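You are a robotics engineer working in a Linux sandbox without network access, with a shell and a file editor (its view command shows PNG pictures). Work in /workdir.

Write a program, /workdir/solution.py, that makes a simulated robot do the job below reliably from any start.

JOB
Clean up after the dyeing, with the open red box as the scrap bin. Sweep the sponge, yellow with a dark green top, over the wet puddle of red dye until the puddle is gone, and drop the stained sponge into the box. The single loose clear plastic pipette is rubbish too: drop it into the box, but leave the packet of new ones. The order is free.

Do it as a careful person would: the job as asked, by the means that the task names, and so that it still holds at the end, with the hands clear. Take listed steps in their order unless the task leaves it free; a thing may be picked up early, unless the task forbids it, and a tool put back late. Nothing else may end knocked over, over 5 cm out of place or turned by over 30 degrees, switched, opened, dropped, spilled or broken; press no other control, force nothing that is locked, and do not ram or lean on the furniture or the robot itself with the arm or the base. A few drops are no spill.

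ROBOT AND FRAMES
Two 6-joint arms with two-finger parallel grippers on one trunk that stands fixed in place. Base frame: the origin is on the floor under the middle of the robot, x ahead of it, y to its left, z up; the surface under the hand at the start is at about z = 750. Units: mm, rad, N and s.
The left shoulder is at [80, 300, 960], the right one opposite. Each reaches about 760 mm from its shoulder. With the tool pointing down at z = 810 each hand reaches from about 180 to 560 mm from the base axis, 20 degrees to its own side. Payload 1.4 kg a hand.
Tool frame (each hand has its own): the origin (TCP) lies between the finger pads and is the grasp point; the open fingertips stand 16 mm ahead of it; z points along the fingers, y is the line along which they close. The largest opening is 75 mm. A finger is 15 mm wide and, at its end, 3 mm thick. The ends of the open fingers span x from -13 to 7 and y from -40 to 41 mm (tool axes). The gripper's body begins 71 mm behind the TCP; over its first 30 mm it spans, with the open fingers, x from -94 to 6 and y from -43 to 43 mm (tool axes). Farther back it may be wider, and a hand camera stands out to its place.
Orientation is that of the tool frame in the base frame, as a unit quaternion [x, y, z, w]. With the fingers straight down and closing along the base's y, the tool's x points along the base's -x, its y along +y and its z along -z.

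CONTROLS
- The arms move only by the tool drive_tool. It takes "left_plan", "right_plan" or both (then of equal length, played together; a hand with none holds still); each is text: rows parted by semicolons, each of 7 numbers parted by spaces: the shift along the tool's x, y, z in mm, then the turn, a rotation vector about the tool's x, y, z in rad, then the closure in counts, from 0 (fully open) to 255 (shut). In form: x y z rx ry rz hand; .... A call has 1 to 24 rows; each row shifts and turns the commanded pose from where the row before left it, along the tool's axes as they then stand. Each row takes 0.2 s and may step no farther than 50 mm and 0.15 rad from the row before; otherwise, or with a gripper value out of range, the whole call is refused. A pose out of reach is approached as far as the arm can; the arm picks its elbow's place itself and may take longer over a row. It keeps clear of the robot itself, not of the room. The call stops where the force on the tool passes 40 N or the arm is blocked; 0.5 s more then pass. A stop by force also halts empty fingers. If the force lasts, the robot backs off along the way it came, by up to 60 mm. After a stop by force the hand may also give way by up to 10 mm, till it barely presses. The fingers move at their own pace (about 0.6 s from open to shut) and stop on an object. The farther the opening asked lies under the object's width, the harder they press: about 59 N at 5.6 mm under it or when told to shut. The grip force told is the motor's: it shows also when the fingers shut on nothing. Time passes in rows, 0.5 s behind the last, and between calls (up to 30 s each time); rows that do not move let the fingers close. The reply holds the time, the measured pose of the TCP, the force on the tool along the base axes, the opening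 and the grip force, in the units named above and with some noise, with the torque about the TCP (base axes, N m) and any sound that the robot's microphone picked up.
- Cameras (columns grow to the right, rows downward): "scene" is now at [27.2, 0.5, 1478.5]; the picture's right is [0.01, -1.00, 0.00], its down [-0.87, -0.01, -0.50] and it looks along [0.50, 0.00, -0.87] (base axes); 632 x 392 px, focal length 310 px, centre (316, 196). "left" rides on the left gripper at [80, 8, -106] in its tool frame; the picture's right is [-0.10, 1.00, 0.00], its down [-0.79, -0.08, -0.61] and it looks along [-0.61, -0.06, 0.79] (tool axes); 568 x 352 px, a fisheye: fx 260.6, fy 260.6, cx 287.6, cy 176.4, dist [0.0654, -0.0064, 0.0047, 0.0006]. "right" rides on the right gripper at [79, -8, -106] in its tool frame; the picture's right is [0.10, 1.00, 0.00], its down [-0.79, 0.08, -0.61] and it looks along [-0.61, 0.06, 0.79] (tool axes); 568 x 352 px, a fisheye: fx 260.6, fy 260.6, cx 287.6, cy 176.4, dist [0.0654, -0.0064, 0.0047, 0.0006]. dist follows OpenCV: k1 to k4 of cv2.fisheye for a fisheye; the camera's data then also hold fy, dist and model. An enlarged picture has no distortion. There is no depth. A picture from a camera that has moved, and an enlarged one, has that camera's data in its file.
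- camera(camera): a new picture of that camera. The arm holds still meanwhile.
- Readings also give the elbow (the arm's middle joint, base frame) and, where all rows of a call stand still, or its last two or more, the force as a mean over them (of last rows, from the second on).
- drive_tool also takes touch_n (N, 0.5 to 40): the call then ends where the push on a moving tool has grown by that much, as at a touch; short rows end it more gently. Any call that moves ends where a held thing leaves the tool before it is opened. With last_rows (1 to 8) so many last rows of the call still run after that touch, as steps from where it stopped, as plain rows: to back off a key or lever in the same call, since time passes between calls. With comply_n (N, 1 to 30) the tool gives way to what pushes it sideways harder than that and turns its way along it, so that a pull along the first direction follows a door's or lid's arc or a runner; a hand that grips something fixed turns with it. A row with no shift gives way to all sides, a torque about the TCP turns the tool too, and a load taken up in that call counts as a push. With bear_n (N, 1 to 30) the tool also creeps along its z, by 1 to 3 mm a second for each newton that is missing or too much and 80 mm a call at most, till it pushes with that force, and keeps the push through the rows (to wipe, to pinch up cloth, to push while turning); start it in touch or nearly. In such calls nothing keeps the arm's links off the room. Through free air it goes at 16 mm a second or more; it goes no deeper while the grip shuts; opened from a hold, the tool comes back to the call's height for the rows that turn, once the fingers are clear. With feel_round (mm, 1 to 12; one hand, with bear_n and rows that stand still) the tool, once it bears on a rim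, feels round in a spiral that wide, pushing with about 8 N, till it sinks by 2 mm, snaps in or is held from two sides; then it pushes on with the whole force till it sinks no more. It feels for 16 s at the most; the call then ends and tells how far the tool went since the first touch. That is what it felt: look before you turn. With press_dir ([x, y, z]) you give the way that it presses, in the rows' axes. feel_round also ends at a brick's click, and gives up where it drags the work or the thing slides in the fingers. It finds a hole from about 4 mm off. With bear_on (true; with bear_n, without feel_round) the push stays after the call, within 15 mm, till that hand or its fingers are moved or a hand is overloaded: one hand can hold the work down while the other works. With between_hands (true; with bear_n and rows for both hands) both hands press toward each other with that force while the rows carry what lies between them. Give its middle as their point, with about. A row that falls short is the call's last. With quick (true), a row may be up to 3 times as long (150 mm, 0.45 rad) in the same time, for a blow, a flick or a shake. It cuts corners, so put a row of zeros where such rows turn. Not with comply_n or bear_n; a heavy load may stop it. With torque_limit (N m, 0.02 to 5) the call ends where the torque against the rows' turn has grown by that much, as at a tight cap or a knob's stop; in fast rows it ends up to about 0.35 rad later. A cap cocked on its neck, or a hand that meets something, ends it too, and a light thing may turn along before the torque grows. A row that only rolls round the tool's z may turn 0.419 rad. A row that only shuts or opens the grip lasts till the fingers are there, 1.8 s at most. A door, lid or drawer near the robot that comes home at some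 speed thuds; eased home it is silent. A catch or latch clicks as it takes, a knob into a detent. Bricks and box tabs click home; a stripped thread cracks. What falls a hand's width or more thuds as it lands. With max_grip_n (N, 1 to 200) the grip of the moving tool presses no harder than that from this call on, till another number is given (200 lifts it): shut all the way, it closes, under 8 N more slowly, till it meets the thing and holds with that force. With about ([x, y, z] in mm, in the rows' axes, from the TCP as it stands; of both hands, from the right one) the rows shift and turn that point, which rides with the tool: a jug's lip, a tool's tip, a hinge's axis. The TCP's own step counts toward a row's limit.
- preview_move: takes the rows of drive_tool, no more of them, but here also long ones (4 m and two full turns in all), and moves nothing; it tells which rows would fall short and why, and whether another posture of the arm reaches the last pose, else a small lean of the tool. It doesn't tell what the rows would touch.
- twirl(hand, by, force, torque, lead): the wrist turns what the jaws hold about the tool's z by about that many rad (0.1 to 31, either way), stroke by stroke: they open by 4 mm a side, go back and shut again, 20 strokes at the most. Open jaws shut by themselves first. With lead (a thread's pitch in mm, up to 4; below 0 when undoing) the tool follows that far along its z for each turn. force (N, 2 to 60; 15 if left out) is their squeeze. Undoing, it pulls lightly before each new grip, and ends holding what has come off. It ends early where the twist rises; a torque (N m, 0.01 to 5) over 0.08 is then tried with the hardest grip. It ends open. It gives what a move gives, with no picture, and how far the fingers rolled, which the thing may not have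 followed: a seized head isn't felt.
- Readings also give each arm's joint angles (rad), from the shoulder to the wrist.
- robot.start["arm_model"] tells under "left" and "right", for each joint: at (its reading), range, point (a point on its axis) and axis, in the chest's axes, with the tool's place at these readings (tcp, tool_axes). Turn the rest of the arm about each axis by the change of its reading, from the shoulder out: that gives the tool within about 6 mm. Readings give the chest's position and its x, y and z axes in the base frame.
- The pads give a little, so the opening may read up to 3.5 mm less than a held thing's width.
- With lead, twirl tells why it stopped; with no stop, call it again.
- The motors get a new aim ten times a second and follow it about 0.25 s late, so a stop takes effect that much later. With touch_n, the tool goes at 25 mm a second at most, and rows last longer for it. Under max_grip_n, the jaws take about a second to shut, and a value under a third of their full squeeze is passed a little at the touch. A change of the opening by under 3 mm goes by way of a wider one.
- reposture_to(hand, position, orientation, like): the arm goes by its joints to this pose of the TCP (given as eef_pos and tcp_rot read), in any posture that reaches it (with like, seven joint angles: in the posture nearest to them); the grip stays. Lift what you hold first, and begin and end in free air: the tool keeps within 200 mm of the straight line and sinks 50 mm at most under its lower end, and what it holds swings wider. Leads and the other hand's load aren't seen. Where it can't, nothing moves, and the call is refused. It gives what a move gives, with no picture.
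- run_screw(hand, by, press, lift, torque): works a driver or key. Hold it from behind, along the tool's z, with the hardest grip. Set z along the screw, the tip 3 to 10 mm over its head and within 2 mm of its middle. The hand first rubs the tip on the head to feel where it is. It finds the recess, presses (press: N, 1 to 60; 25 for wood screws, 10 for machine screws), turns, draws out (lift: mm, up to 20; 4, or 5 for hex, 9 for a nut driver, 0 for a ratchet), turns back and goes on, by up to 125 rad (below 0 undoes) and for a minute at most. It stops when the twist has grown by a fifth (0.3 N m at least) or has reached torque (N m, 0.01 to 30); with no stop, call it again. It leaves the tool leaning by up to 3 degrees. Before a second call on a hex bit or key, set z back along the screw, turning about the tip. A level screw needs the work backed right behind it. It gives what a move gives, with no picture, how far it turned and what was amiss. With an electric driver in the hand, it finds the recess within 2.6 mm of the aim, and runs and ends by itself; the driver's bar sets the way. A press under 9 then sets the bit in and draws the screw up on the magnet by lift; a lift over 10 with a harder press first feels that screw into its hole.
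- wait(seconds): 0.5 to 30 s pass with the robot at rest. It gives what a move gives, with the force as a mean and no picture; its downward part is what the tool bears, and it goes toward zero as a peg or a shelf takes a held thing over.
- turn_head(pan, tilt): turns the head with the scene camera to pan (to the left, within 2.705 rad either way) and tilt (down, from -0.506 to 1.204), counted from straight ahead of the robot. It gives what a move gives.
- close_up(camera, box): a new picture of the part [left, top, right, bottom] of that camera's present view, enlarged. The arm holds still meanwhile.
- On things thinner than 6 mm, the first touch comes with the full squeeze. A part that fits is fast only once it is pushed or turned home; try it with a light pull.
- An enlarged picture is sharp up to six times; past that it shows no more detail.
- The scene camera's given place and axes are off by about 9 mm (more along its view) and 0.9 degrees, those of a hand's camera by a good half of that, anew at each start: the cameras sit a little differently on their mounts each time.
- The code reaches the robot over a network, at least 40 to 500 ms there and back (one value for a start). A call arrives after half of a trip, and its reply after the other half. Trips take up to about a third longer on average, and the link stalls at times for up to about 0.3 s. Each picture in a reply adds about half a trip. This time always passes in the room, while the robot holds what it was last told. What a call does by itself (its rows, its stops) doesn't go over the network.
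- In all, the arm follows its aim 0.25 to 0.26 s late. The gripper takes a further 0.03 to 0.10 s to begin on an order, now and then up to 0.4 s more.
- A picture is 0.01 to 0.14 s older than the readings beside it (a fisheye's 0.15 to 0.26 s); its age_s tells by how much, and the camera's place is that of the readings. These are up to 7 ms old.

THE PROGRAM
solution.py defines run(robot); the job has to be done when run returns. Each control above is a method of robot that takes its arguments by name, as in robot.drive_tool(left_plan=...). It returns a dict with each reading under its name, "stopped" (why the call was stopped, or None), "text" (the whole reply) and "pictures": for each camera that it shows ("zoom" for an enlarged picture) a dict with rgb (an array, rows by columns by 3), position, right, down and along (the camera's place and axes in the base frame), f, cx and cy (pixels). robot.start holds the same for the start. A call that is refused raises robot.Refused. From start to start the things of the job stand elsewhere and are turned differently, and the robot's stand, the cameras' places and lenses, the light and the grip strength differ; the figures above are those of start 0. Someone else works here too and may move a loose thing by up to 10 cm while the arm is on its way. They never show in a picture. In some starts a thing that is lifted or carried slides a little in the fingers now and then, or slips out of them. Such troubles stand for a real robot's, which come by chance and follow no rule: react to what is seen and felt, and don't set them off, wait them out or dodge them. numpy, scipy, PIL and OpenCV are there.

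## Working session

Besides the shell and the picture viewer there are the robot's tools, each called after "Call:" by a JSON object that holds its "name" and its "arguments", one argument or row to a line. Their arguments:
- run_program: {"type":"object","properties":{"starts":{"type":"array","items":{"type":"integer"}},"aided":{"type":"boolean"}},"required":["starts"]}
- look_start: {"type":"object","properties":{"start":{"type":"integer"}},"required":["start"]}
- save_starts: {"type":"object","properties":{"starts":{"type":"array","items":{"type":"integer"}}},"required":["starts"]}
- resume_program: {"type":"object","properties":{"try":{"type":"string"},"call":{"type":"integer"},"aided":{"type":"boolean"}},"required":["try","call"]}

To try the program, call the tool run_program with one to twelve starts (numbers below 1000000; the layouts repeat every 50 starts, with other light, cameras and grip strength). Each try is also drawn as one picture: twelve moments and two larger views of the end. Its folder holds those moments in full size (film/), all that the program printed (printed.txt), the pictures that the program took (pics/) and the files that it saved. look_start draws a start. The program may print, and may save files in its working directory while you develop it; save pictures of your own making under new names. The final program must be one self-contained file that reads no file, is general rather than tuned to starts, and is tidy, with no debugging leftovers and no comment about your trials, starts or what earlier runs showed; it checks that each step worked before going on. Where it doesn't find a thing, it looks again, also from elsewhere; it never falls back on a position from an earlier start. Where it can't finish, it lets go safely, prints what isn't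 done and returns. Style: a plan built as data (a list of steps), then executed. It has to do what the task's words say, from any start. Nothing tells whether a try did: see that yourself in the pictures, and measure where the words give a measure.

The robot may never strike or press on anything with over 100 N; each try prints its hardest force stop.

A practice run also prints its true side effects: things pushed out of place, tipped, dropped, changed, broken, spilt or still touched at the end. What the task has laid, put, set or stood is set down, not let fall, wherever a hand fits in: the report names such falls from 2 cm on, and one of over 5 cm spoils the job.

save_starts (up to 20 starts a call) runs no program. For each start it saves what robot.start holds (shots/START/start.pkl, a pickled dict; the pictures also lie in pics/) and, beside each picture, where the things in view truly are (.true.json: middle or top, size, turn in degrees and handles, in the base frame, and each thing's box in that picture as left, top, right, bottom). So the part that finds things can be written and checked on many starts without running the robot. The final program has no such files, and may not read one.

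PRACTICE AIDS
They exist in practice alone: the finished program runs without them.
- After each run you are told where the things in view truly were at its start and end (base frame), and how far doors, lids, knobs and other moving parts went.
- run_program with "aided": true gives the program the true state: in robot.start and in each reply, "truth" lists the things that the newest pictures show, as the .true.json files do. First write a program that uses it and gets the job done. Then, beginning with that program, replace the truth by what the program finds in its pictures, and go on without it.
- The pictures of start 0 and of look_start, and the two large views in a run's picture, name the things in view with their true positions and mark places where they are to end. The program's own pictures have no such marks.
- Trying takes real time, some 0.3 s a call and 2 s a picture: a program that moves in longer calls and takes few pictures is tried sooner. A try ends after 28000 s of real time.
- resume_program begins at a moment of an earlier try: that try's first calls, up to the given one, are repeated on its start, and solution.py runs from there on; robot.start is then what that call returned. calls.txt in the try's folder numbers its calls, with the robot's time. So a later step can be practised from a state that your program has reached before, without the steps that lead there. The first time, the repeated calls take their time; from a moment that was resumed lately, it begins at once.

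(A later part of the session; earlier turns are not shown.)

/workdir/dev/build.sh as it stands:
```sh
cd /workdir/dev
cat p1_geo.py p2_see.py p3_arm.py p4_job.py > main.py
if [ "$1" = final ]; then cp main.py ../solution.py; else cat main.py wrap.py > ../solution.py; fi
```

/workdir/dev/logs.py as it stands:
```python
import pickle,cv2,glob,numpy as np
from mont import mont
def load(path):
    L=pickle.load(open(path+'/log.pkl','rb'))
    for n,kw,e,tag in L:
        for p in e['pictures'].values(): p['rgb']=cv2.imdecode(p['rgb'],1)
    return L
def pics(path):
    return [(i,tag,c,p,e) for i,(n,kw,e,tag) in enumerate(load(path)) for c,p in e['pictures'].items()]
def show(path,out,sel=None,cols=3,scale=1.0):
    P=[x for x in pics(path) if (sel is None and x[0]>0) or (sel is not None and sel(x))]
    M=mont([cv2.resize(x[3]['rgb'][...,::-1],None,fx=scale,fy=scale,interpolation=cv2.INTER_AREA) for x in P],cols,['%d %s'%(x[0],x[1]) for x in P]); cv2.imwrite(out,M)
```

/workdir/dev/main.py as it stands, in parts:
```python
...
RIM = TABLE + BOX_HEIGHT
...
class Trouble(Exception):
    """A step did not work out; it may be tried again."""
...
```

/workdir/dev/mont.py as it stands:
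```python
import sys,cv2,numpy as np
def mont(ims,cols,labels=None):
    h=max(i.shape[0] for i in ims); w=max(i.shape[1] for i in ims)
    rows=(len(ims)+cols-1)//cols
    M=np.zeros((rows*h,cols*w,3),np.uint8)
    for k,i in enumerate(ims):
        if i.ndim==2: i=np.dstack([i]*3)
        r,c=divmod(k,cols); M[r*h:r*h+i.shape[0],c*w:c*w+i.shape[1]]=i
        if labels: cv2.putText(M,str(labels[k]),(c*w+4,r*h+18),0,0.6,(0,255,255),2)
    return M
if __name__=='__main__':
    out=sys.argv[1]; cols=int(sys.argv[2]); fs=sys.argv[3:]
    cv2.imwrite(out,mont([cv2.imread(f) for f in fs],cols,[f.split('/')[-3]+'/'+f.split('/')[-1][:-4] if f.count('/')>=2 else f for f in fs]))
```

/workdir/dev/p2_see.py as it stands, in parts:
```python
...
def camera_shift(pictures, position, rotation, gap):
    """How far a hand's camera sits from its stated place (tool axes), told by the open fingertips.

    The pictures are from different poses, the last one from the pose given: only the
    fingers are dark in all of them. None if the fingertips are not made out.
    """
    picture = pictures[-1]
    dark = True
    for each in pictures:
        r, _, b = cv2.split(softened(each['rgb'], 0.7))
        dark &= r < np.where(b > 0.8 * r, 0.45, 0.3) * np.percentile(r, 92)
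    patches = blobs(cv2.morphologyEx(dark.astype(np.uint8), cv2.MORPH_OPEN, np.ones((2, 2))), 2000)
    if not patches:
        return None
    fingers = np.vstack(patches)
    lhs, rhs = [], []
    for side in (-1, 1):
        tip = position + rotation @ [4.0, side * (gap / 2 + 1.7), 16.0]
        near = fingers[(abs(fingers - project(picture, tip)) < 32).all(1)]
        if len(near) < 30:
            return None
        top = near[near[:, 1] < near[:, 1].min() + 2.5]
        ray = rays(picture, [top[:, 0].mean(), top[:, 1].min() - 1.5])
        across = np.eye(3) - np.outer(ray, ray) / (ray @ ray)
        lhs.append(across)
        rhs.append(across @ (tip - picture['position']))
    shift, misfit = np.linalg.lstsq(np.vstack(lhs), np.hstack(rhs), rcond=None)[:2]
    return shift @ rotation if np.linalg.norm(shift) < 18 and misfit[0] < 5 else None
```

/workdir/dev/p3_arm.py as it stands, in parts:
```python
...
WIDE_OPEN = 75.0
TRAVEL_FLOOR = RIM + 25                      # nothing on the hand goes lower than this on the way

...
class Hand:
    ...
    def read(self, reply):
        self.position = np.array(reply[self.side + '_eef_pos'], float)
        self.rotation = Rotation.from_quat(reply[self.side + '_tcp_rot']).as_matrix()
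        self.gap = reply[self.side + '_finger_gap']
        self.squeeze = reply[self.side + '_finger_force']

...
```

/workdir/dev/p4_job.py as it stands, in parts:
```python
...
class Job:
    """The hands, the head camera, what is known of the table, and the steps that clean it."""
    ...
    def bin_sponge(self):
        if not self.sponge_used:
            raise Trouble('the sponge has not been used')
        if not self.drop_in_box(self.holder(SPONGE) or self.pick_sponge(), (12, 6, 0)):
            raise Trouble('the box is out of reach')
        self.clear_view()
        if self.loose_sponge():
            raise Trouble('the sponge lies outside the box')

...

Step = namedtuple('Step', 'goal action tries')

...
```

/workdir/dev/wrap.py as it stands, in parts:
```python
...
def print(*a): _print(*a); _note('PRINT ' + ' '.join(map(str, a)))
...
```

```bash
cd /workdir/dev && python3 - <<'E'
s=open('p2_see.py').read()
s=s.replace("np.linalg.norm(shift) < 18 and","np.linalg.norm(shift) < 26 and")
open('p2_see.py','w').write(s)
s=open('p3_arm.py').read()
s=s.replace("TRAVEL_FLOOR = RIM + 25 ","TRAVEL_FLOOR = RIM + 35 ")
open('p3_arm.py','w').write(s)
s=open('p4_job.py').read()
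s=s.replace("""        if not self.sponge_used:
            raise Trouble('the sponge has not been used')
""","")
a=s.index("Step = namedtuple")
s=s[:a]+'''# A step is tried so many times, provided that the job has what it needs by then.
Step = namedtuple('Step', 'goal action tries needs')

PLAN = [
    Step('find the box', Job.get_ready, tries=2, needs=[]),
    Step('drop the pipette into the box', Job.bin_pipette, tries=6, needs=['box']),
    Step('move the hands clear', Job.stand_clear, tries=2, needs=[]),
    Step('wipe up the puddle', Job.wipe_puddle, tries=6, needs=['box']),
    Step('drop the sponge into the box', Job.bin_sponge, tries=6, needs=['box', 'sponge_used']),
    Step('move the hands clear', Job.stand_clear, tries=2, needs=[]),
]


def carry_out(job, step):
    if not all(getattr(job, need) for need in step.needs):
        return False
    for _ in range(step.tries):
        try:
            step.action(job)
            return True
        except (Trouble, job.robot.Refused) as trouble:
            print('%s: %s' % (step.goal, trouble))
    return False


def run(robot):
    job = Job(robot)
    for step in PLAN:
        print('%s: %s' % (step.goal, 'done' if carry_out(job, step) else 'NOT DONE'))
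'''
open('p4_job.py','w').write(s)
E
sh build.sh; python3 -c "import main"; cat t_plan.py; time python3 t_plan.py | tail -40
```

```text
import pickle,json,time,types
from main import *
tm=0
for s in range(36):
    d=pickle.load(open(f'../shots/{s}/start.pkl','rb')); rb=types.SimpleNamespace(start=d)
    T={}
    for c in ['scene','left','right']:
        for t in json.load(open(f'../shots/{s}/pics/000_{c}.true.json'))['things']: T[t['name']]=t
    L,R=Hand(rb,'left'),Hand(rb,'right')
    box=Thing(np.array(T['gift box']['centre']),np.radians(T['gift box']['yaw']),1)
    pp=Thing(np.array(T['pipette']['centre']),np.radians(33),1)
    t=time.time()
    g=pipette_grasp(L,pp,box); ld=pipette_load(pp,g); dr=plan_drop(L,ld,box,22); tm=max(tm,time.time()-t)
    o='%d L%.0f R%.0f '%(s,L.arm.distance(box.place),R.arm.distance(box.place))
    def desc(h,ld,dr):
        if not dr: return 'NONE'
        P=(placed(ld.points,dr.position,dr.rotation)-box.place)@turned(box.yaw); po=np.degrees(h.arm.posture(dr.position,dr.rotation)[3:]).round().astype(int)
        if ld.kind is PIPETTE: return '%s>%s %s'%((P[0]-[0,0,49]).round().astype(int),(P[-1]-[0,0,49]).round().astype(int),po)
        return 'm%.0f z%.0f..%.0f %s'%(63.5-abs(P[:,:2]).max(),P[:,2].min()-49,P[:,2].max()-49,po)
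    o+='p%.0f '%np.degrees(g.pitch)+desc(L,ld,dr)
    if not dr: o+=' R:'+desc(R,ld,plan_drop(R,ld,box,22))
    ts=T['sponge']; c=np.array(ts['corners']); e=max(c[1]-c[0],c[2]-c[1],key=lambda v:np.linalg.norm(v[:2]))
    sp=Thing(np.array(ts['centre']),np.arctan2(e[1],e[0]),1,SPONGE_SIZE); g=sponge_grasp(R,sp,box)
    ld=sponge_load(sp,g);t=time.time()
    o+=' | p%.0f '%(np.degrees(g.pitch))+desc(R,ld,plan_drop(R,ld,box,12)); tm=max(tm,time.time()-t)
    print(o.replace('  ',' '))
print(tm)
0 L669 R565 p6 [30 36 0]>[-50 -56 101] [45 11 11] | p21 m14 z-26..20 [30 0 0]
1 L716 R609 p6 [30 33 0]>[-42 -44 118] [55 0 9] | p21 m14 z-26..34 [40 0 0]
2 L712 R532 p6 [ 32 -28  0]>[-44 40 120] [55 11 11] | p21 m16 z-26..12 [25 0 0]
3 L715 R590 p6 [32 30 0]>[-44 -42 119] [55 0 0] | p21 m12 z-26..27 [35 0 0]
4 L647 R543 p6 [32 34 0]>[-52 -54 101] [45 11 11] | p21 m15 z-26..12 [25 0 0]
5 L694 R608 p6 [-32 35  0]>[ 32 -46 119] [55 0 0] | p0 m13 z-40..45 [40 0 0]
6 L610 R555 p6 [20 35 0]>[-44 -47 119] [55 1 0] | p21 m13 z-26..23 [ 30 -10 -20]
7 L704 R594 p6 [-34 23  0]>[ 46 -46 117] [55 12 20] | p21 m14 z-26..30 [35 10 11]
8 L734 R649 p6 [-35 35 12]>[ 36 -24 140] [ 60 -12 -11] | p21 m9 z-26..47 [ 50 -11 -11]
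9 L812 R710 p12 NONE R:[26 33 0]>[-48 -55 108] [55 0 0] | p21 m7 z0..86 [65 0 0]
10 L676 R527 p6 [32 35 0]>[-52 -55 99] [45 0 0] | p0 m13 z-40..29 [ 25 -10 -19]
11 L690 R615 p6 [-34 36  0]>[ 44 -46 110] [50 0 0] | p21 m12 z-26..34 [40 0 0]
12 L847 R680 p15 NONE R:[ 32 -32 12]>[-54 42 122] [ 52 -34 -24] | p21 m11 z-26..51 [55 0 0]
13 L750 R720 p9 [34 35 12]>[-35 -36 135] [ 60 -11 -1] | p21 m14 z0..88 [65 1 0]
14 L687 R659 p6 [-34 35 12]>[ 44 -45 123] [ 49 -23 -31] | p21 m7 z-26..51 [55 0 0]
15 L627 R555 p6 [-32 -35  0]>[ 43 45 114] [ 48 -23 -14] | p21 m12 z-26..22 [ 24 -19 -39]
16 L764 R675 p6 NONE R:[-31 31  0]>[ 42 -43 119] [47 33 34] | p21 m13 z-26..51 [55 0 0]
17 L683 R626 p6 [-35 -32  0]>[ 45 43 114] [49 22 22] | p21 m11 z-26..41 [45 10 10]
18 L676 R669 p6 [-35 34  0]>[ 46 -44 111] [ 50 -11 -11] | p21 m7 z-26..51 [55 0 0]
19 L814 R633 p6 NONE R:[33 34 0]>[-44 -44 114] [48 23 23] | p21 m13 z-26..41 [ 45 -11 -11]
20 L564 R570 p6 [34 32 0]>[-54 -52 101] [ 45 -12 -12] | p21 m15 z-26..31 [ 29 -20 -31]
21 L806 R660 p6 NONE R:[ 31 -36  0]>[-42 46 114] [49 23 13] | p21 m9 z-26..47 [ 50 -10 -10]
22 L790 R734 p9 NONE R:[-34 35 12]>[ 35 -36 135] [60 12 1] | p21 m11 z0..100 [70 0 0]
23 L638 R564 p6 [-31 35  0]>[ 51 -55 101] [ 45 -11 -11] | p21 m12 z-26..32 [ 30 -10 -20]
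24 L724 R617 p6 [ 33 -33 12]>[-34 35 138] [60 0 9] | p21 m12 z-26..34 [40 0 0]
25 L676 R575 p6 [-31 35 12]>[ 32 -36 139] [52 34 24] | p21 m13 z-26..23 [30 10 20]
26 L703 R642 p6 [22 35 0]>[-46 -46 117] [55 12 20] | p21 m8 z-26..46 [50 1 1]
27 L662 R551 p6 [-34 -32  0]>[ 54 52 101] [ 45 -11 -11] | p21 m14 z-26..15 [ 25 -10 -20]
28 L702 R606 p6 [ 21 -34  0]>[-45 46 119] [55 0 0] | p21 m14 z-26..34 [40 0 0]
29 L760 R653 p6 [ 37 -37 12]>[-60  1 131] [60 10 28] | p21 m8 z-26..46 [50 0 0]
30 L820 R646 p15 NONE R:[-32 33 12]>[ 53 -53 114] [55 12 2] | p21 m8 z-26..51 [ 49 -21 -21]
31 L754 R645 p6 [-35 -38 12]>[ 36 27 137] [ 60 -12 -20] | p21 m11 z-26..48 [ 49 -21 -21]
32 L747 R674 p6 [35 36 12]>[-35 -37 133] [ 60  0 -18] | p21 m7 z-26..54 [ 55 -10 -10]
33 L571 R481 p6 [-29 37  0]>[ 49 -57 101] [ 45 -12 -12] | p21 m16 z-26..14 [ 15 -9 -28]
34 L781 R668 p12 NONE R:[-29 31  0]>[ 50 -53 108] [55 0 0] | p21 m7 z-26..51 [55 0 0]
35 L784 R679 p6 NONE R:[-34 -27  0]>[ 46 39 119] [55 0 0] | p21 m6 z-26..54 [ 55 -10 -10]
3.277390241622925
real	0m37.737s
user	0m44.688s
sys	0m1.183s
```

Call:
{"name": "run_program", "arguments": {
  "starts": [9,13,22,5,10,29],
  "aided": true
}}

```text
start 9: the program ran to its end; ended at 396 s after 204 calls; force stops 0; side effects: none; picture: runs/012_start9/film.png
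truly, at the start (base frame, mm): sponge middle [460.0, -115.0, 766.0]; gift box middle [749.0, -130.0, 798.0], turned 144.0 degrees; pipette middle [594.0, 212.0, 758.0], turned 33.0 degrees; spice mould middle [525.0, 375.0, 760.0], turned -90.0 degrees; place mat middle [577.0, 249.0, 751.0], turned -90.0 degrees; square glass middle [610.0, 301.0, 780.0], turned -93.0 degrees; wooden wick holder middle [598.0, 235.0, 752.0], turned 38.0 degrees; paper cup middle [642.0, 389.0, 796.0], turned 108.0 degrees; melting pot middle [588.0, 118.0, 773.0], turned -89.0 degrees; long candle wick middle [682.0, 284.0, 757.0], turned -85.0 degrees; short candle wick middle [780.0, -304.0, 756.0], turned 0.0 degrees; short candle wick middle [780.0, -330.0, 756.0], turned 3.0 degrees; short candle wick middle [780.0, -355.0, 756.0], turned 6.0 degrees; paper towel middle [521.0, 644.0, 751.0], its own corners [[412.0, 533.0, 754.0], [628.0, 531.0, 753.0], [630.0, 756.0, 757.0], [414.0, 758.0, 754.0]], 100% lying open; paper towel middle [531.0, 655.0, 750.0], its own corners [[471.0, 512.0, 750.0], [677.0, 602.0, 750.0], [591.0, 799.0, 752.0], [385.0, 709.0, 748.0]], 100% lying open; wooden wick holder middle [790.0, -415.0, 751.0], turned -2.0 degrees
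truly, at the end (base frame, mm): sponge middle [757.0, -124.0, 770.0]; gift box middle [749.0, -130.0, 799.0], turned 144.0 degrees; pipette middle [605.0, 169.0, 758.0], turned 40.0 degrees; spice mould middle [527.0, 373.0, 760.0], turned -90.0 degrees; paper towel middle [521.0, 644.0, 751.0], its own corners [[412.0, 533.0, 754.0], [628.0, 531.0, 753.0], [630.0, 756.0, 757.0], [414.0, 758.0, 754.0]], 100% lying open; paper towel middle [531.0, 655.0, 750.0], its own corners [[471.0, 512.0, 750.0], [677.0, 602.0, 750.0], [591.0, 799.0, 752.0], [385.0, 709.0, 748.0]], 100% lying open; paper cup middle [644.0, 387.0, 796.0], turned 108.0 degrees; square glass middle [612.0, 299.0, 780.0], turned -92.0 degrees; place mat middle [580.0, 248.0, 751.0], turned -90.0 degrees; fragrance bottle cap middle [669.0, 453.0, 806.0], turned -98.0 degrees; fragrance bottle middle [669.0, 453.0, 780.0], turned -98.0 degrees; wooden wick holder middle [602.0, 233.0, 752.0], turned 39.0 degrees
find the box: done
drop the pipette into the box: the pipette is not where it was
drop the pipette into the box: the left hand does not get where it should
drop the pipette into the box: the left hand does not get where it should
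drop the pipette into the box: the left hand does not get where it should
drop the pipette into the box: the pipette is not where it was
drop the pipette into the box: the pipette is not where it was
drop the pipette into the box: NOT DONE
move the hands clear: done
wipe up the puddle: done
drop the sponge into the box: done
move the hands clear: done

start 13: the program ran to its end; ended at 348 s after 204 calls; force stops 0; side effects: none; picture: runs/012_start13/film.png
truly, at the start (base frame, mm): sponge middle [512.0, -36.0, 766.0]; gift box middle [730.0, -37.0, 798.0], turned 105.0 degrees; pipette middle [594.0, 262.0, 758.0], turned 33.0 degrees; spice mould middle [525.0, 425.0, 760.0], turned -90.0 degrees; place mat middle [577.0, 299.0, 751.0], turned -90.0 degrees; wooden wick holder middle [598.0, 285.0, 752.0], turned 38.0 degrees; square glass middle [610.0, 351.0, 780.0], turned -93.0 degrees; melting pot middle [588.0, 168.0, 773.0], turned -89.0 degrees; paper cup middle [642.0, 439.0, 796.0], turned 108.0 degrees; long candle wick middle [682.0, 334.0, 757.0], turned -85.0 degrees; short candle wick middle [780.0, -305.0, 756.0], turned 6.0 degrees; short candle wick middle [780.0, -280.0, 756.0], turned 3.0 degrees; short candle wick middle [780.0, -254.0, 756.0], turned 0.0 degrees; candle tin middle [750.0, -480.0, 773.0], turned -90.0 degrees; wooden wick holder middle [790.0, -365.0, 751.0], turned -2.0 degrees; taper candle middle [813.0, 247.0, 962.0], turned -90.0 degrees
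truly, at the end (base frame, mm): sponge middle [734.0, -13.0, 787.0]; gift box middle [731.0, -37.0, 798.0], turned 105.0 degrees; pipette middle [601.0, 235.0, 758.0], turned 38.0 degrees; spice mould middle [525.0, 425.0, 760.0], turned -90.0 degrees; place mat middle [577.0, 299.0, 751.0], turned -90.0 degrees; square glass middle [610.0, 351.0, 780.0], turned -93.0 degrees; paper cup middle [642.0, 439.0, 796.0], turned 108.0 degrees; paper towel middle [521.0, 694.0, 751.0], its own corners [[412.0, 583.0, 754.0], [628.0, 581.0, 753.0], [630.0, 806.0, 757.0], [414.0, 808.0, 754.0]], 100% lying open; wooden wick holder middle [598.0, 285.0, 752.0], turned 38.0 degrees; paper towel middle [531.0, 705.0, 750.0], its own corners [[471.0, 562.0, 750.0], [677.0, 652.0, 750.0], [591.0, 849.0, 752.0], [385.0, 759.0, 748.0]], 100% lying open; fragrance bottle cap middle [667.0, 504.0, 806.0], turned -98.0 degrees; fragrance bottle middle [667.0, 504.0, 780.0], turned -98.0 degrees
find the box: done
drop the pipette into the box: the pipette is not where it was
drop the pipette into the box: the pipette is not to be seen
drop the pipette into the box: the pipette is not to be seen
drop the pipette into the box: the pipette is not to be seen
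drop the pipette into the box: the pipette is not to be seen
drop the pipette into the box: the pipette is not to be seen
drop the pipette into the box: NOT DONE
move the hands clear: done
wipe up the puddle: done
drop the sponge into the box: done
move the hands clear: done

start 22: the program ran to its end; ended at 506 s after 256 calls; force stops 0; side effects: none; picture: runs/012_start22/film.png
truly, at the start (base frame, mm): sponge middle [577.0, -32.0, 766.0]; gift box middle [758.0, -71.0, 798.0], turned 66.0 degrees; pipette middle [594.0, 262.0, 758.0], turned 33.0 degrees; spice mould middle [525.0, 425.0, 760.0], turned -90.0 degrees; place mat middle [577.0, 299.0, 751.0], turned -90.0 degrees; wooden wick holder middle [598.0, 285.0, 752.0], turned 38.0 degrees; square glass middle [610.0, 351.0, 780.0], turned -93.0 degrees; melting pot middle [588.0, 168.0, 773.0], turned -89.0 degrees; paper cup middle [642.0, 439.0, 796.0], turned 108.0 degrees; long candle wick middle [682.0, 334.0, 757.0], turned -85.0 degrees; short candle wick middle [780.0, -305.0, 756.0], turned 6.0 degrees; short candle wick middle [780.0, -280.0, 756.0], turned 3.0 degrees; short candle wick middle [780.0, -254.0, 756.0], turned 0.0 degrees; candle tin middle [750.0, -480.0, 773.0], turned -90.0 degrees; wooden wick holder middle [790.0, -365.0, 751.0], turned -2.0 degrees; taper candle middle [813.0, 247.0, 962.0], turned -90.0 degrees
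truly, at the end (base frame, mm): sponge middle [773.0, -70.0, 796.0]; gift box middle [759.0, -71.0, 798.0], turned 66.0 degrees; pipette middle [489.0, -41.0, 757.0], turned -71.0 degrees; spice mould middle [525.0, 424.0, 760.0], turned -90.0 degrees; place mat middle [577.0, 299.0, 751.0], turned -90.0 degrees; square glass middle [610.0, 350.0, 780.0], turned -92.0 degrees; paper cup middle [642.0, 438.0, 796.0], turned 108.0 degrees; paper towel middle [521.0, 694.0, 751.0], its own corners [[412.0, 583.0, 754.0], [628.0, 581.0, 753.0], [630.0, 806.0, 757.0], [414.0, 808.0, 754.0]], 100% lying open; wooden wick holder middle [599.0, 284.0, 752.0], turned 38.0 degrees; paper towel middle [531.0, 705.0, 750.0], its own corners [[471.0, 562.0, 750.0], [677.0, 652.0, 750.0], [591.0, 849.0, 752.0], [385.0, 759.0, 748.0]], 100% lying open; fragrance bottle cap middle [667.0, 503.0, 806.0], turned -98.0 degrees; fragrance bottle middle [667.0, 503.0, 780.0], turned -98.0 degrees; long candle wick middle [682.0, 334.0, 757.0], turned -85.0 degrees
find the box: done
drop the pipette into the box: the pipette is not where it was
drop the pipette into the box: the pipette is not where it was
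drop the pipette into the box: the pipette is not where it was
drop the pipette into the box: the pipette is not where it was
drop the pipette into the box: the pipette is not where it was
drop the pipette into the box: the pipette is not where it was
drop the pipette into the box: NOT DONE
move the hands clear: done
wipe up the puddle: done
drop the sponge into the box: done
move the hands clear: done

start 5: the program ran to its end; ended at 251 s after 129 calls; force stops 0; side effects: none; picture: runs/012_start5/film.png
truly, at the start (base frame, mm): sponge middle [484.0, -45.0, 766.0]; gift box middle [632.0, -93.0, 798.0], turned 17.0 degrees; pipette middle [544.0, 262.0, 758.0], turned 33.0 degrees; place mat middle [527.0, 299.0, 751.0], turned -90.0 degrees; spice mould middle [475.0, 425.0, 760.0], turned -90.0 degrees; wooden wick holder middle [548.0, 285.0, 752.0], turned 38.0 degrees; square glass middle [560.0, 351.0, 780.0], turned -93.0 degrees; melting pot middle [538.0, 168.0, 773.0], turned -89.0 degrees; paper cup middle [592.0, 439.0, 796.0], turned 108.0 degrees; long candle wick middle [632.0, 334.0, 757.0], turned -85.0 degrees; fragrance bottle cap middle [617.0, 504.0, 806.0], turned -98.0 degrees; fragrance bottle middle [617.0, 504.0, 780.0], turned -98.0 degrees; short candle wick middle [730.0, -305.0, 756.0], turned 6.0 degrees; short candle wick middle [730.0, -280.0, 756.0], turned 3.0 degrees; short candle wick middle [730.0, -254.0, 756.0], turned 0.0 degrees; candle tin middle [700.0, -480.0, 773.0], turned -90.0 degrees
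truly, at the end (base frame, mm): sponge middle [640.0, -91.0, 779.0]; gift box middle [632.0, -92.0, 798.0], turned 17.0 degrees; pipette middle [640.0, -92.0, 761.0], turned -32.0 degrees; spice mould middle [474.0, 428.0, 760.0], turned -91.0 degrees; square glass middle [559.0, 353.0, 780.0], turned -93.0 degrees; place mat middle [526.0, 302.0, 751.0], turned -90.0 degrees; paper cup middle [591.0, 441.0, 796.0], turned 108.0 degrees; wooden wick holder middle [548.0, 287.0, 752.0], turned 38.0 degrees; paper towel middle [471.0, 694.0, 751.0], its own corners [[362.0, 583.0, 754.0], [578.0, 581.0, 753.0], [580.0, 806.0, 757.0], [364.0, 808.0, 754.0]], 100% lying open; fragrance bottle cap middle [617.0, 506.0, 806.0], turned -98.0 degrees; paper towel middle [481.0, 705.0, 750.0], its own corners [[421.0, 562.0, 750.0], [627.0, 652.0, 750.0], [541.0, 849.0, 752.0], [335.0, 759.0, 748.0]], 100% lying open; fragrance bottle middle [617.0, 506.0, 780.0], turned -98.0 degrees; long candle wick middle [631.0, 336.0, 757.0], turned -85.0 degrees; melting pot middle [538.0, 166.0, 773.0], turned -91.0 degrees
find the box: done
drop the pipette into the box: done
move the hands clear: done
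wipe up the puddle: done
drop the sponge into the box: done
move the hands clear: done

start 10: the program ran to its end; ended at 281 s after 155 calls; force stops 0; side effects: none; picture: runs/012_start10/film.png
truly, at the start (base frame, mm): sponge middle [432.0, -89.0, 766.0]; gift box middle [565.0, -149.0, 798.0], turned 91.0 degrees; pipette middle [494.0, 162.0, 758.0], turned 33.0 degrees; spice mould middle [425.0, 325.0, 760.0], turned -90.0 degrees; square glass middle [510.0, 251.0, 780.0], turned -93.0 degrees; paper cup middle [542.0, 339.0, 796.0], turned 108.0 degrees; place mat middle [477.0, 199.0, 751.0], turned -90.0 degrees; wooden wick holder middle [498.0, 185.0, 752.0], turned 38.0 degrees; long candle wick middle [582.0, 234.0, 757.0], turned -85.0 degrees; melting pot middle [488.0, 68.0, 773.0], turned -89.0 degrees; short candle wick middle [680.0, -354.0, 756.0], turned 0.0 degrees; short candle wick middle [680.0, -380.0, 756.0], turned 3.0 degrees; paper towel middle [421.0, 594.0, 751.0], its own corners [[312.0, 483.0, 754.0], [528.0, 481.0, 753.0], [530.0, 706.0, 757.0], [314.0, 708.0, 754.0]], 100% lying open; paper towel middle [431.0, 605.0, 750.0], its own corners [[371.0, 462.0, 750.0], [577.0, 552.0, 750.0], [491.0, 749.0, 752.0], [285.0, 659.0, 748.0]], 100% lying open; leaf mould middle [708.0, 315.0, 755.0], turned -50.0 degrees; christmas mould middle [704.0, 367.0, 778.0], turned -104.0 degrees
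truly, at the end (base frame, mm): sponge middle [576.0, -144.0, 778.0]; gift box middle [565.0, -149.0, 798.0], turned 91.0 degrees; pipette middle [571.0, -154.0, 760.0], turned -47.0 degrees; spice mould middle [426.0, 327.0, 760.0], turned -91.0 degrees; paper towel middle [421.0, 594.0, 751.0], its own corners [[312.0, 483.0, 754.0], [528.0, 481.0, 753.0], [530.0, 706.0, 757.0], [314.0, 708.0, 754.0]], 100% lying open; paper towel middle [431.0, 605.0, 750.0], its own corners [[371.0, 462.0, 750.0], [577.0, 552.0, 750.0], [491.0, 749.0, 752.0], [285.0, 659.0, 748.0]], 100% lying open; paper cup middle [543.0, 340.0, 796.0], turned 108.0 degrees; fragrance bottle cap middle [568.0, 405.0, 806.0], turned -98.0 degrees; fragrance bottle middle [568.0, 405.0, 780.0], turned -98.0 degrees; square glass middle [511.0, 252.0, 780.0], turned -93.0 degrees; place mat middle [478.0, 201.0, 751.0], turned -90.0 degrees; wooden wick holder middle [500.0, 187.0, 752.0], turned 38.0 degrees; long candle wick middle [583.0, 236.0, 757.0], turned -85.0 degrees; candle tin middle [650.0, -580.0, 773.0], turned -90.0 degrees; short candle wick middle [680.0, -405.0, 756.0], turned 6.0 degrees; short candle wick middle [680.0, -380.0, 756.0], turned 3.0 degrees
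find the box: done
drop the pipette into the box: the pipette is not where it was
drop the pipette into the box: the fingers shut to 3 mm, not on the pipette
drop the pipette into the box: done
move the hands clear: done
wipe up the puddle: done
drop the sponge into the box: done
move the hands clear: done

start 29: the program ran to its end; ended at 260 s after 133 calls; force stops 0; side effects: none; picture: runs/012_start29/film.png
truly, at the start (base frame, mm): sponge middle [409.0, -28.0, 766.0]; gift box middle [690.0, -126.0, 798.0], turned -148.0 degrees; pipette middle [544.0, 212.0, 758.0], turned 33.0 degrees; spice mould middle [475.0, 375.0, 760.0], turned -90.0 degrees; place mat middle [527.0, 249.0, 751.0], turned -90.0 degrees; square glass middle [560.0, 301.0, 780.0], turned -93.0 degrees; wooden wick holder middle [548.0, 235.0, 752.0], turned 38.0 degrees; paper cup middle [592.0, 389.0, 796.0], turned 108.0 degrees; melting pot middle [538.0, 118.0, 773.0], turned -89.0 degrees; long candle wick middle [632.0, 284.0, 757.0], turned -85.0 degrees; short candle wick middle [730.0, -304.0, 756.0], turned 0.0 degrees; short candle wick middle [730.0, -330.0, 756.0], turned 3.0 degrees; short candle wick middle [730.0, -355.0, 756.0], turned 6.0 degrees; paper towel middle [471.0, 644.0, 751.0], its own corners [[362.0, 533.0, 754.0], [578.0, 531.0, 753.0], [580.0, 756.0, 757.0], [364.0, 758.0, 754.0]], 100% lying open; wooden wick holder middle [740.0, -415.0, 751.0], turned -2.0 degrees; taper candle middle [763.0, 197.0, 962.0], turned -90.0 degrees
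truly, at the end (base frame, mm): sponge middle [693.0, -112.0, 770.0]; gift box middle [690.0, -126.0, 798.0], turned -148.0 degrees; pipette middle [543.0, 209.0, 758.0], turned 33.0 degrees; spice mould middle [475.0, 375.0, 760.0], turned -91.0 degrees; paper towel middle [471.0, 644.0, 751.0], its own corners [[362.0, 533.0, 754.0], [578.0, 531.0, 753.0], [580.0, 756.0, 757.0], [364.0, 758.0, 754.0]], 100% lying open; paper towel middle [481.0, 655.0, 750.0], its own corners [[421.0, 512.0, 750.0], [627.0, 602.0, 750.0], [541.0, 799.0, 752.0], [335.0, 709.0, 748.0]], 100% lying open; paper cup middle [592.0, 389.0, 796.0], turned 108.0 degrees; square glass middle [560.0, 300.0, 780.0], turned -92.0 degrees; fragrance bottle cap middle [617.0, 454.0, 806.0], turned -98.0 degrees; place mat middle [527.0, 249.0, 751.0], turned -90.0 degrees; fragrance bottle middle [617.0, 454.0, 780.0], turned -98.0 degrees; wooden wick holder middle [549.0, 235.0, 752.0], turned 38.0 degrees; long candle wick middle [632.0, 284.0, 757.0], turned -85.0 degrees
find the box: done
drop the pipette into the box: there is no room to hand the pipette over
drop the pipette into the box: there is no room to hand the pipette over
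drop the pipette into the box: there is no room to hand the pipette over
drop the pipette into the box: there is no room to hand the pipette over
drop the pipette into the box: there is no room to hand the pipette over
drop the pipette into the box: there is no room to hand the pipette over
drop the pipette into the box: NOT DONE
move the hands clear: done
wipe up the puddle: done
drop the sponge into the box: done
move the hands clear: done
```

```bash
cd /workdir/dev && cat > tr.py <<'E'
import sys
from logs import *
path='../runs/'+sys.argv[1]; a,b=int(sys.argv[2]),int(sys.argv[3])
L=load(path); last={}; notes={}
for l in open(path+'/trace.txt'):
    notes.setdefault(int(l.split()[0]),[]).append(l.split(' ',2)[2].strip())
for i,(n,kw,e,tag) in enumerate(L):
    ch=[]
    for t in e.get('truth',[]):
        if t['name'] in ('pipette','sponge','gift box','melting pot','place mat'):
            v=np.r_[t['centre'],t.get('yaw',0) or 0]
            if t['name'] in last and abs(v-last[t['name']]).max()>2.5 and not (v[2]>790 and last[t['name']][2]>790 and t['name']!='gift box'): ch.append('%s->%s'%(t['name'],v.astype(int)))
            if t['name'] not in last or abs(v-last[t['name']]).max()>2.5: last[t['name']]=v
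    if not a<=i<=b: continue
    s=''
    if n=='drive_tool':
        side='left' if 'left_plan' in kw else 'right'
        s='%s%s g%.0f F%s r%d'%(side[0].upper(),np.round(e[side+'_eef_pos']).astype(int),e[side+'_finger_gap'],np.round(e[side+'_contact_force']).astype(int),len(kw[side+'_plan'].split(';')))
    N=[x for x in notes.get(i,[]) if not x.startswith(('plan_grasp None','camera_shift'))]
    if len(sys.argv)>4 and not ch and not N: continue
    print(i,n[:5],tag.split('/')[-1][:12],s,*ch,'|',' | '.join(x[:75] for x in N))
E
python3 tr.py 012_start9 8 75
```

```text
8 camer get_ready  | 
9 close view  | find_box [ 761.7 -118.8  798.5] yaw 56 s 0.834 | PRINT find the box: done
10 close view  | find_box [ 761.6 -119.1  798.5] yaw 56 s 0.835
11 close view  | find_pipette [606.3 220.8 756.3] yaw 34 s 0.872
12 close view  | find_pipette [606.4 221.  756.3] yaw 34 s 0.921 | plan_grasp [553. 185. 766.] z[ 0.21  0.14 -0.97] x[-0.8  -0.54 -0.26] | plan_grasp [553. 185. 766.] z[ 0.21  0.14 -0.97] x[-0.8  -0.54 -0.26]
13 drive pick_pipette L[553 190 907] g75 F[-11   3  -3] r15 | 
14 drive pick_pipette L[556 184 847] g75 F[3 0 1] r5 | 
15 drive pick_pipette L[552 186 839] g75 F[-2  0  0] r1 | 
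16 drive pick_pipette L[551 186 842] g75 F[11 -3  0] r1 | 
17 drive pick_pipette L[552 186 848] g75 F[-2  1 -2] r1 | 
18 camer pick_pipette  | find_pipette [599.2 210.1 756.3] yaw 32 s 0.822 | plan_grasp [545. 176. 766.] z[ 0.22  0.14 -0.97] x[-0.82 -0.51 -0.26]
19 drive pick_pipette L[554 185 848] g30 F[ 7 -2  0] r1 | 
20 drive pick_pipette L[550 174 800] g30 F[2 0 2] r5 pipette->[602 171 758  40] | 
21 drive pick_pipette L[546 176 789] g30 F[-5  2  2] r1 | 
22 camer pick_pipette  | find_pipette None | PRINT drop the pipette into the box: the pipette is not where it was
23 drive clear_view L[541 177 886] g30 F[-7  2 -2] r6 | 
24 drive clear_view L[549 176 906] g30 F[0 0 1] r1 | 
25 drive clear_view L[270 449 929] g30 F[ 0 -1  0] r17 | 
26 close view  | find_box [ 761.4 -119.   798.5] yaw 56 s 0.833
27 close view  | find_pipette [614.9 180.3 756.3] yaw 41 s 0.701
28 close view  | find_pipette [614.9 180.3 756.3] yaw 41 s 0.710 | plan_grasp [564. 136. 764.] z[ 0.34  0.3  -0.89] x[-0.67 -0.58 -0.45] | plan_grasp [564. 136. 764.] z[ 0.34  0.3  -0.89] x[-0.67 -0.58 -0.45] | plan_grasp [564. 136. 764.] z[ 0.34  0.3  -0.89] x[-0.67 -0.58 -0.45]
29 drive pick_pipette L[565 138 907] g30 F[ 8 -3  2] r18 | 
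30 drive pick_pipette L[563 139 900] g75 F[ 5 -1  0] r1 | 
31 drive pick_pipette L[565 135 849] g75 F[ 8 -3  0] r4 | 
32 drive pick_pipette L[565 136 846] g75 F[ 3 -1  1] r1 | 
33 camer pick_pipette  | find_pipette [606.7 168.2 756.3] yaw 40 s 0.621 | plan_grasp [556. 125. 764.] z[ 0.35  0.29 -0.89] x[-0.68 -0.58 -0.45]
34 drive pick_pipette L[565 136 846] g30 F[ 4 -1  2] r1 | 
35 drive pick_pipette L[561 126 811] g29 F[ 4 -2  9] r5 | 
36 drive pick_pipette L[562 126 808] g29 F[-8  3 14] r2 | 
37 drive pick_pipette L[562 124 807] g29 F[-7  3 20] r2 melting pot->[591 117 773 -89] | 
38 drive pick_pipette L[563 123 806] g29 F[-5  3 24] r2 | 
39 drive pick_pipette L[564 124 803] g29 F[-8  2 29] r2 | PRINT drop the pipette into the box: the left hand does not get where it sh
40 drive clear_view L[539 128 798] g30 F[-5  2  0] r5 | 
41 drive clear_view L[569 123 900] g30 F[ 8 -4  2] r6 | 
42 drive clear_view L[267 449 930] g30 F[3 0 2] r20 | 
43 close view  | find_box [ 761.5 -118.9  798.5] yaw 56 s 0.834
44 close view  | find_pipette [616.5 179.8 756.3] yaw 41 s 0.701
45 close view  | find_pipette [616.3 180.1 756.3] yaw 41 s 0.725 | plan_grasp [566. 136. 764.] z[ 0.34  0.3  -0.89] x[-0.67 -0.59 -0.45] | plan_grasp [566. 136. 764.] z[ 0.34  0.3  -0.89] x[-0.67 -0.59 -0.45] | plan_grasp [566. 136. 764.] z[ 0.34  0.3  -0.89] x[-0.67 -0.59 -0.45]
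46 drive pick_pipette L[567 136 904] g30 F[-11   5  -2] r18 | 
47 drive pick_pipette L[567 136 904] g75 F[ 8 -4  1] r1 | 
48 drive pick_pipette L[565 138 841] g75 F[12 -5  0] r4 | 
49 drive pick_pipette L[564 136 843] g75 F[-5  2 -1] r1 | 
50 camer pick_pipette  | find_pipette [609.1 167.5 756.3] yaw 40 s 0.695 | plan_grasp [557. 125. 764.] z[ 0.35  0.29 -0.89] x[-0.69 -0.57 -0.45]
51 drive pick_pipette L[565 136 841] g30 F[ 7 -3 -1] r1 | 
52 drive pick_pipette L[563 128 810] g30 F[-1  1  7] r4 | 
53 drive pick_pipette L[563 125 808] g30 F[ 4 -1 12] r2 melting pot->[594 115 773 -90] | 
54 drive pick_pipette L[564 124 807] g30 F[-6  3 16] r2 | 
55 drive pick_pipette L[566 123 806] g29 F[-2  1 21] r2 melting pot->[597 114 772 -90] | 
56 drive pick_pipette L[566 122 804] g29 F[-6  3 26] r2 | PRINT drop the pipette into the box: the left hand does not get where it sh
57 drive clear_view L[546 125 810] g30 F[-9  5  0] r5 | 
58 drive clear_view L[565 118 892] g30 F[ 8 -3  2] r5 | 
59 drive clear_view L[271 451 928] g30 F[ 0  0 -2] r18 | 
60 close view  | find_box [ 761.4 -119.2  798.5] yaw 55 s 0.835
61 close view  | find_pipette [617.5 179.  756.3] yaw 41 s 0.680
62 close view  | find_pipette [617.1 179.1 756.3] yaw 41 s 0.705 | plan_grasp [567. 135. 764.] z[ 0.34  0.3  -0.89] x[-0.67 -0.59 -0.45] | plan_grasp [567. 135. 764.] z[ 0.34  0.3  -0.89] x[-0.67 -0.59 -0.45] | plan_grasp [567. 135. 764.] z[ 0.34  0.3  -0.89] x[-0.67 -0.59 -0.45]
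63 drive pick_pipette L[569 137 903] g30 F[-11   6  -3] r18 | 
64 drive pick_pipette L[567 139 897] g75 F[ 6 -2  1] r1 | 
65 drive pick_pipette L[566 134 842] g75 F[14 -6  0] r4 | 
66 drive pick_pipette L[567 134 845] g75 F[ 0  0 -1] r1 | 
67 camer pick_pipette  | find_pipette [611.4 168.1 756.3] yaw 39 s 0.689 | plan_grasp [560. 126. 764.] z[ 0.35  0.29 -0.89] x[-0.69 -0.57 -0.45]
68 drive pick_pipette L[567 134 845] g30 F[ 6 -2  0] r1 | 
69 drive pick_pipette L[567 127 810] g30 F[ 8 -2  6] r4 place mat->[580 248 751 -90] | 
70 drive pick_pipette L[567 126 808] g29 F[ 1  0 10] r2 | 
71 drive pick_pipette L[567 125 806] g29 F[ 1  0 16] r2 pipette->[605 170 758  40] melting pot->[600 113 773 -90] | 
72 drive pick_pipette L[567 124 805] g29 F[-3  2 20] r2 | 
73 drive pick_pipette L[568 123 804] g29 F[-3  2 24] r2 | PRINT drop the pipette into the box: the left hand does not get where it sh
74 drive clear_view L[544 126 808] g30 F[-4  2  0] r5 | 
75 drive clear_view L[570 122 898] g30 F[11 -5  1] r5 melting pot->[601 110 773 -90] | 
```

```bash
cd /workdir/dev && python3 tr.py 012_start13 8 40 x; python3 tr.py 012_start10 8 70 x; python3 - <<'E'
from logs import *
A={x[0]:x for x in pics('../runs/012_start9')}; B={x[0]:x for x in pics('../runs/012_start13')}
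print([(k,v[2]) for k,v in B.items() if 8<k<36])
ims=[A[i][3]['rgb'][...,::-1] for i in (18,22,28,33)]
cv2.imwrite('../out/m.png',mont(ims,2,['9:18','9:22','9:28','9:33']))
E
```

```text
9 close view  | find_box [717.7 -28.6 798.5] yaw 16 s 0.837 | PRINT find the box: done
10 close view  | find_box [717.6 -28.7 798.5] yaw 16 s 0.836
11 close view  | find_pipette [576.9 260.7 756.3] yaw 34 s 0.923
12 close view  | find_pipette [576.9 260.7 756.3] yaw 35 s 0.934 | plan_grasp [526. 226. 767.] z[ 0.09  0.06 -0.99] x[-0.82 -0.57 -0.1 ] | plan_grasp [526. 226. 767.] z[ 0.09  0.06 -0.99] x[-0.82 -0.57 -0.1 ]
18 camer pick_pipette  | find_pipette [601.8 262.  756.3] yaw 34 s 0.778 | plan_grasp [550. 227. 766.] z[ 0.13  0.09 -0.99] x[-0.82 -0.55 -0.16]
20 drive pick_pipette L[551 225 801] g30 F[-10   2   0] r5 pipette->[601 235 758  38] | 
22 camer pick_pipette  | find_pipette None | PRINT drop the pipette into the box: the pipette is not where it was
25 close view  | find_box [717.7 -28.6 798.5] yaw 16 s 0.839
26 close view  | find_pipette [583.9 234.2 756.3] yaw 40 s 0.594
27 close view  | find_pipette None
28 close view  | find_pipette None
29 close view  | find_pipette None
32 close view  | find_pipette [581.1 232.  756.3] yaw 40 s 0.605
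33 close view  | find_pipette None
34 close view  | find_pipette None
35 close view  | find_pipette None
38 close view  | find_pipette None
39 close view  | find_pipette None
40 close view  | find_pipette None | PRINT drop the pipette into the box: the pipette is not to be seen
9 close view  | find_box [ 561.1 -147.1  798.5] yaw 90 s 0.835 | PRINT find the box: done
10 close view  | find_box [ 561.2 -147.3  798.5] yaw 90 s 0.834
11 close view  | find_pipette [489.  158.  756.3] yaw 34 s 0.875
12 close view  | find_pipette [489.  158.  756.3] yaw 34 s 0.911 | plan_grasp [433. 121. 764.] z[ 0.38  0.25 -0.89] x[-0.74 -0.5  -0.45] | plan_grasp [438. 124. 767.] z[ 0.09  0.06 -0.99] x[-0.83 -0.56 -0.1 ] | plan_grasp [438. 124. 767.] z[ 0.09  0.06 -0.99] x[-0.83 -0.56 -0.1 ]
16 camer pick_pipette  | find_pipette [488.5 165.8 756.3] yaw 36 s 0.817 | plan_grasp [439. 129. 767.] z[ 0.08  0.06 -0.99] x[-0.8  -0.59 -0.1 ]
18 drive pick_pipette L[439 129 791] g30 F[0 0 1] r4 pipette->[505 134 758  35] | 
19 camer pick_pipette  | find_pipette None | PRINT drop the pipette into the box: the pipette is not where it was
23 close view  | find_box [ 561.7 -147.   798.5] yaw 90 s 0.836
24 close view  | find_pipette None
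25 close view  | find_pipette [500.9 131.9 756.3] yaw 35 s 0.666
26 close view  | find_pipette [500.7 131.8 756.3] yaw 36 s 0.716 | plan_grasp [447.  93. 765.] z[ 0.33  0.24 -0.91] x[-0.74 -0.53 -0.41] | plan_grasp [451.  96. 767.] z[ 0.09  0.06 -0.99] x[-0.81 -0.58 -0.1 ] | plan_grasp [451.  96. 767.] z[ 0.09  0.06 -0.99] x[-0.81 -0.58 -0.1 ]
31 camer pick_pipette  | find_pipette [495.9 140.3 756.3] yaw 38 s 0.628 | plan_grasp [448. 102. 767.] z[ 0.08  0.06 -0.99] x[-0.78 -0.62 -0.1 ]
33 drive pick_pipette L[449  98 797] g30 F[ 3 -1  4] r4 melting pot->[488  72 774 -89] | 
38 camer pick_pipette  | find_pipette [501.1 142.1 756.3] yaw 38 s 0.642
41 drive lift L[453  99 791] g3 F[-2  1  6] r1 pipette->[470 150 755  -2] melting pot->[493  93 776 -66] | 
42 drive lift L[450 101 790] g30 F[-3  1  8] r1 melting pot->[497  87 774 -64] | PRINT drop the pipette into the box: the fingers shut to 3 mm, not on the p
43 drive clear_view L[443 104 869] g30 F[-4  2 -3] r6 melting pot->[490  88 773 -71] | 
46 close view  | find_box [ 561.7 -147.2  798.5] yaw 90 s 0.837
47 close view  | find_pipette [464.2 146.  756.3] yaw 0 s 0.785
48 close view  | find_pipette [464.9 146.  756.3] yaw 0 s 0.776 | plan_grasp [396. 146. 763.] z[ 0.59  0.   -0.81] x[-0.81  0.   -0.59] | plan_grasp [403. 146. 767.] z[ 0.1   0.   -0.99] x[-0.99  0.   -0.1 ] | plan_grasp [403. 146. 767.] z[ 0.1   0.   -0.99] x[-0.99  0.   -0.1 ]
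52 camer pick_pipette  | find_pipette [463.8 153.3 756.3] yaw 3 s 0.856 | plan_grasp [402. 150. 767.] z[ 0.1   0.01 -0.99] x[-0.99 -0.05 -0.1 ]
57 camer pick_pipette  | find_pipette [466.4 157.2 756.3] yaw 3 s 0.871
61 drive lift L[408 145 766] g12 F[-3  0  6] r1 pipette->[475 138 760  -3] | 
62 drive lift L[403 148 880] g12 F[-1  0 -1] r7 pipette->[470 143 870  -2] | 
63 drive lift L[408 146 900] g12 F[-4  1 -4] r1 melting pot->[488  95 774 -71] | plan_drop [ 534. -108.  866.] z[ 0.43 -0.58 -0.7 ] x[-0.53  0.46 -0.71]
64 drive drop_in_box L[ 536 -106  912] g12 F[-5  5  0] r13 melting pot->[490  90 773 -71] | 
67 close view  | find_box [ 564.2 -136.5  798.5] yaw 90 s 0.793
68 drive drop_in_box L[ 533 -110  870] g12 F[ 1 -1  1] r4 | LET GO pipette at [ 533. -110.  870.] gap 11.7 planned pts [ 572. -147.  90
70 camer drop_in_box  | truth pipette [575.0, -159.0, 904.0] gift box [565.0, -149.0, 798.0]
[(9, 'zoom'), (10, 'zoom'), (11, 'zoom'), (12, 'zoom'), (18, 'left'), (22, 'left'), (25, 'zoom'), (26, 'zoom'), (27, 'zoom'), (28, 'zoom'), (29, 'zoom'), (31, 'scene'), (32, 'zoom'), (33, 'zoom'), (34, 'zoom'), (35, 'zoom')]
```

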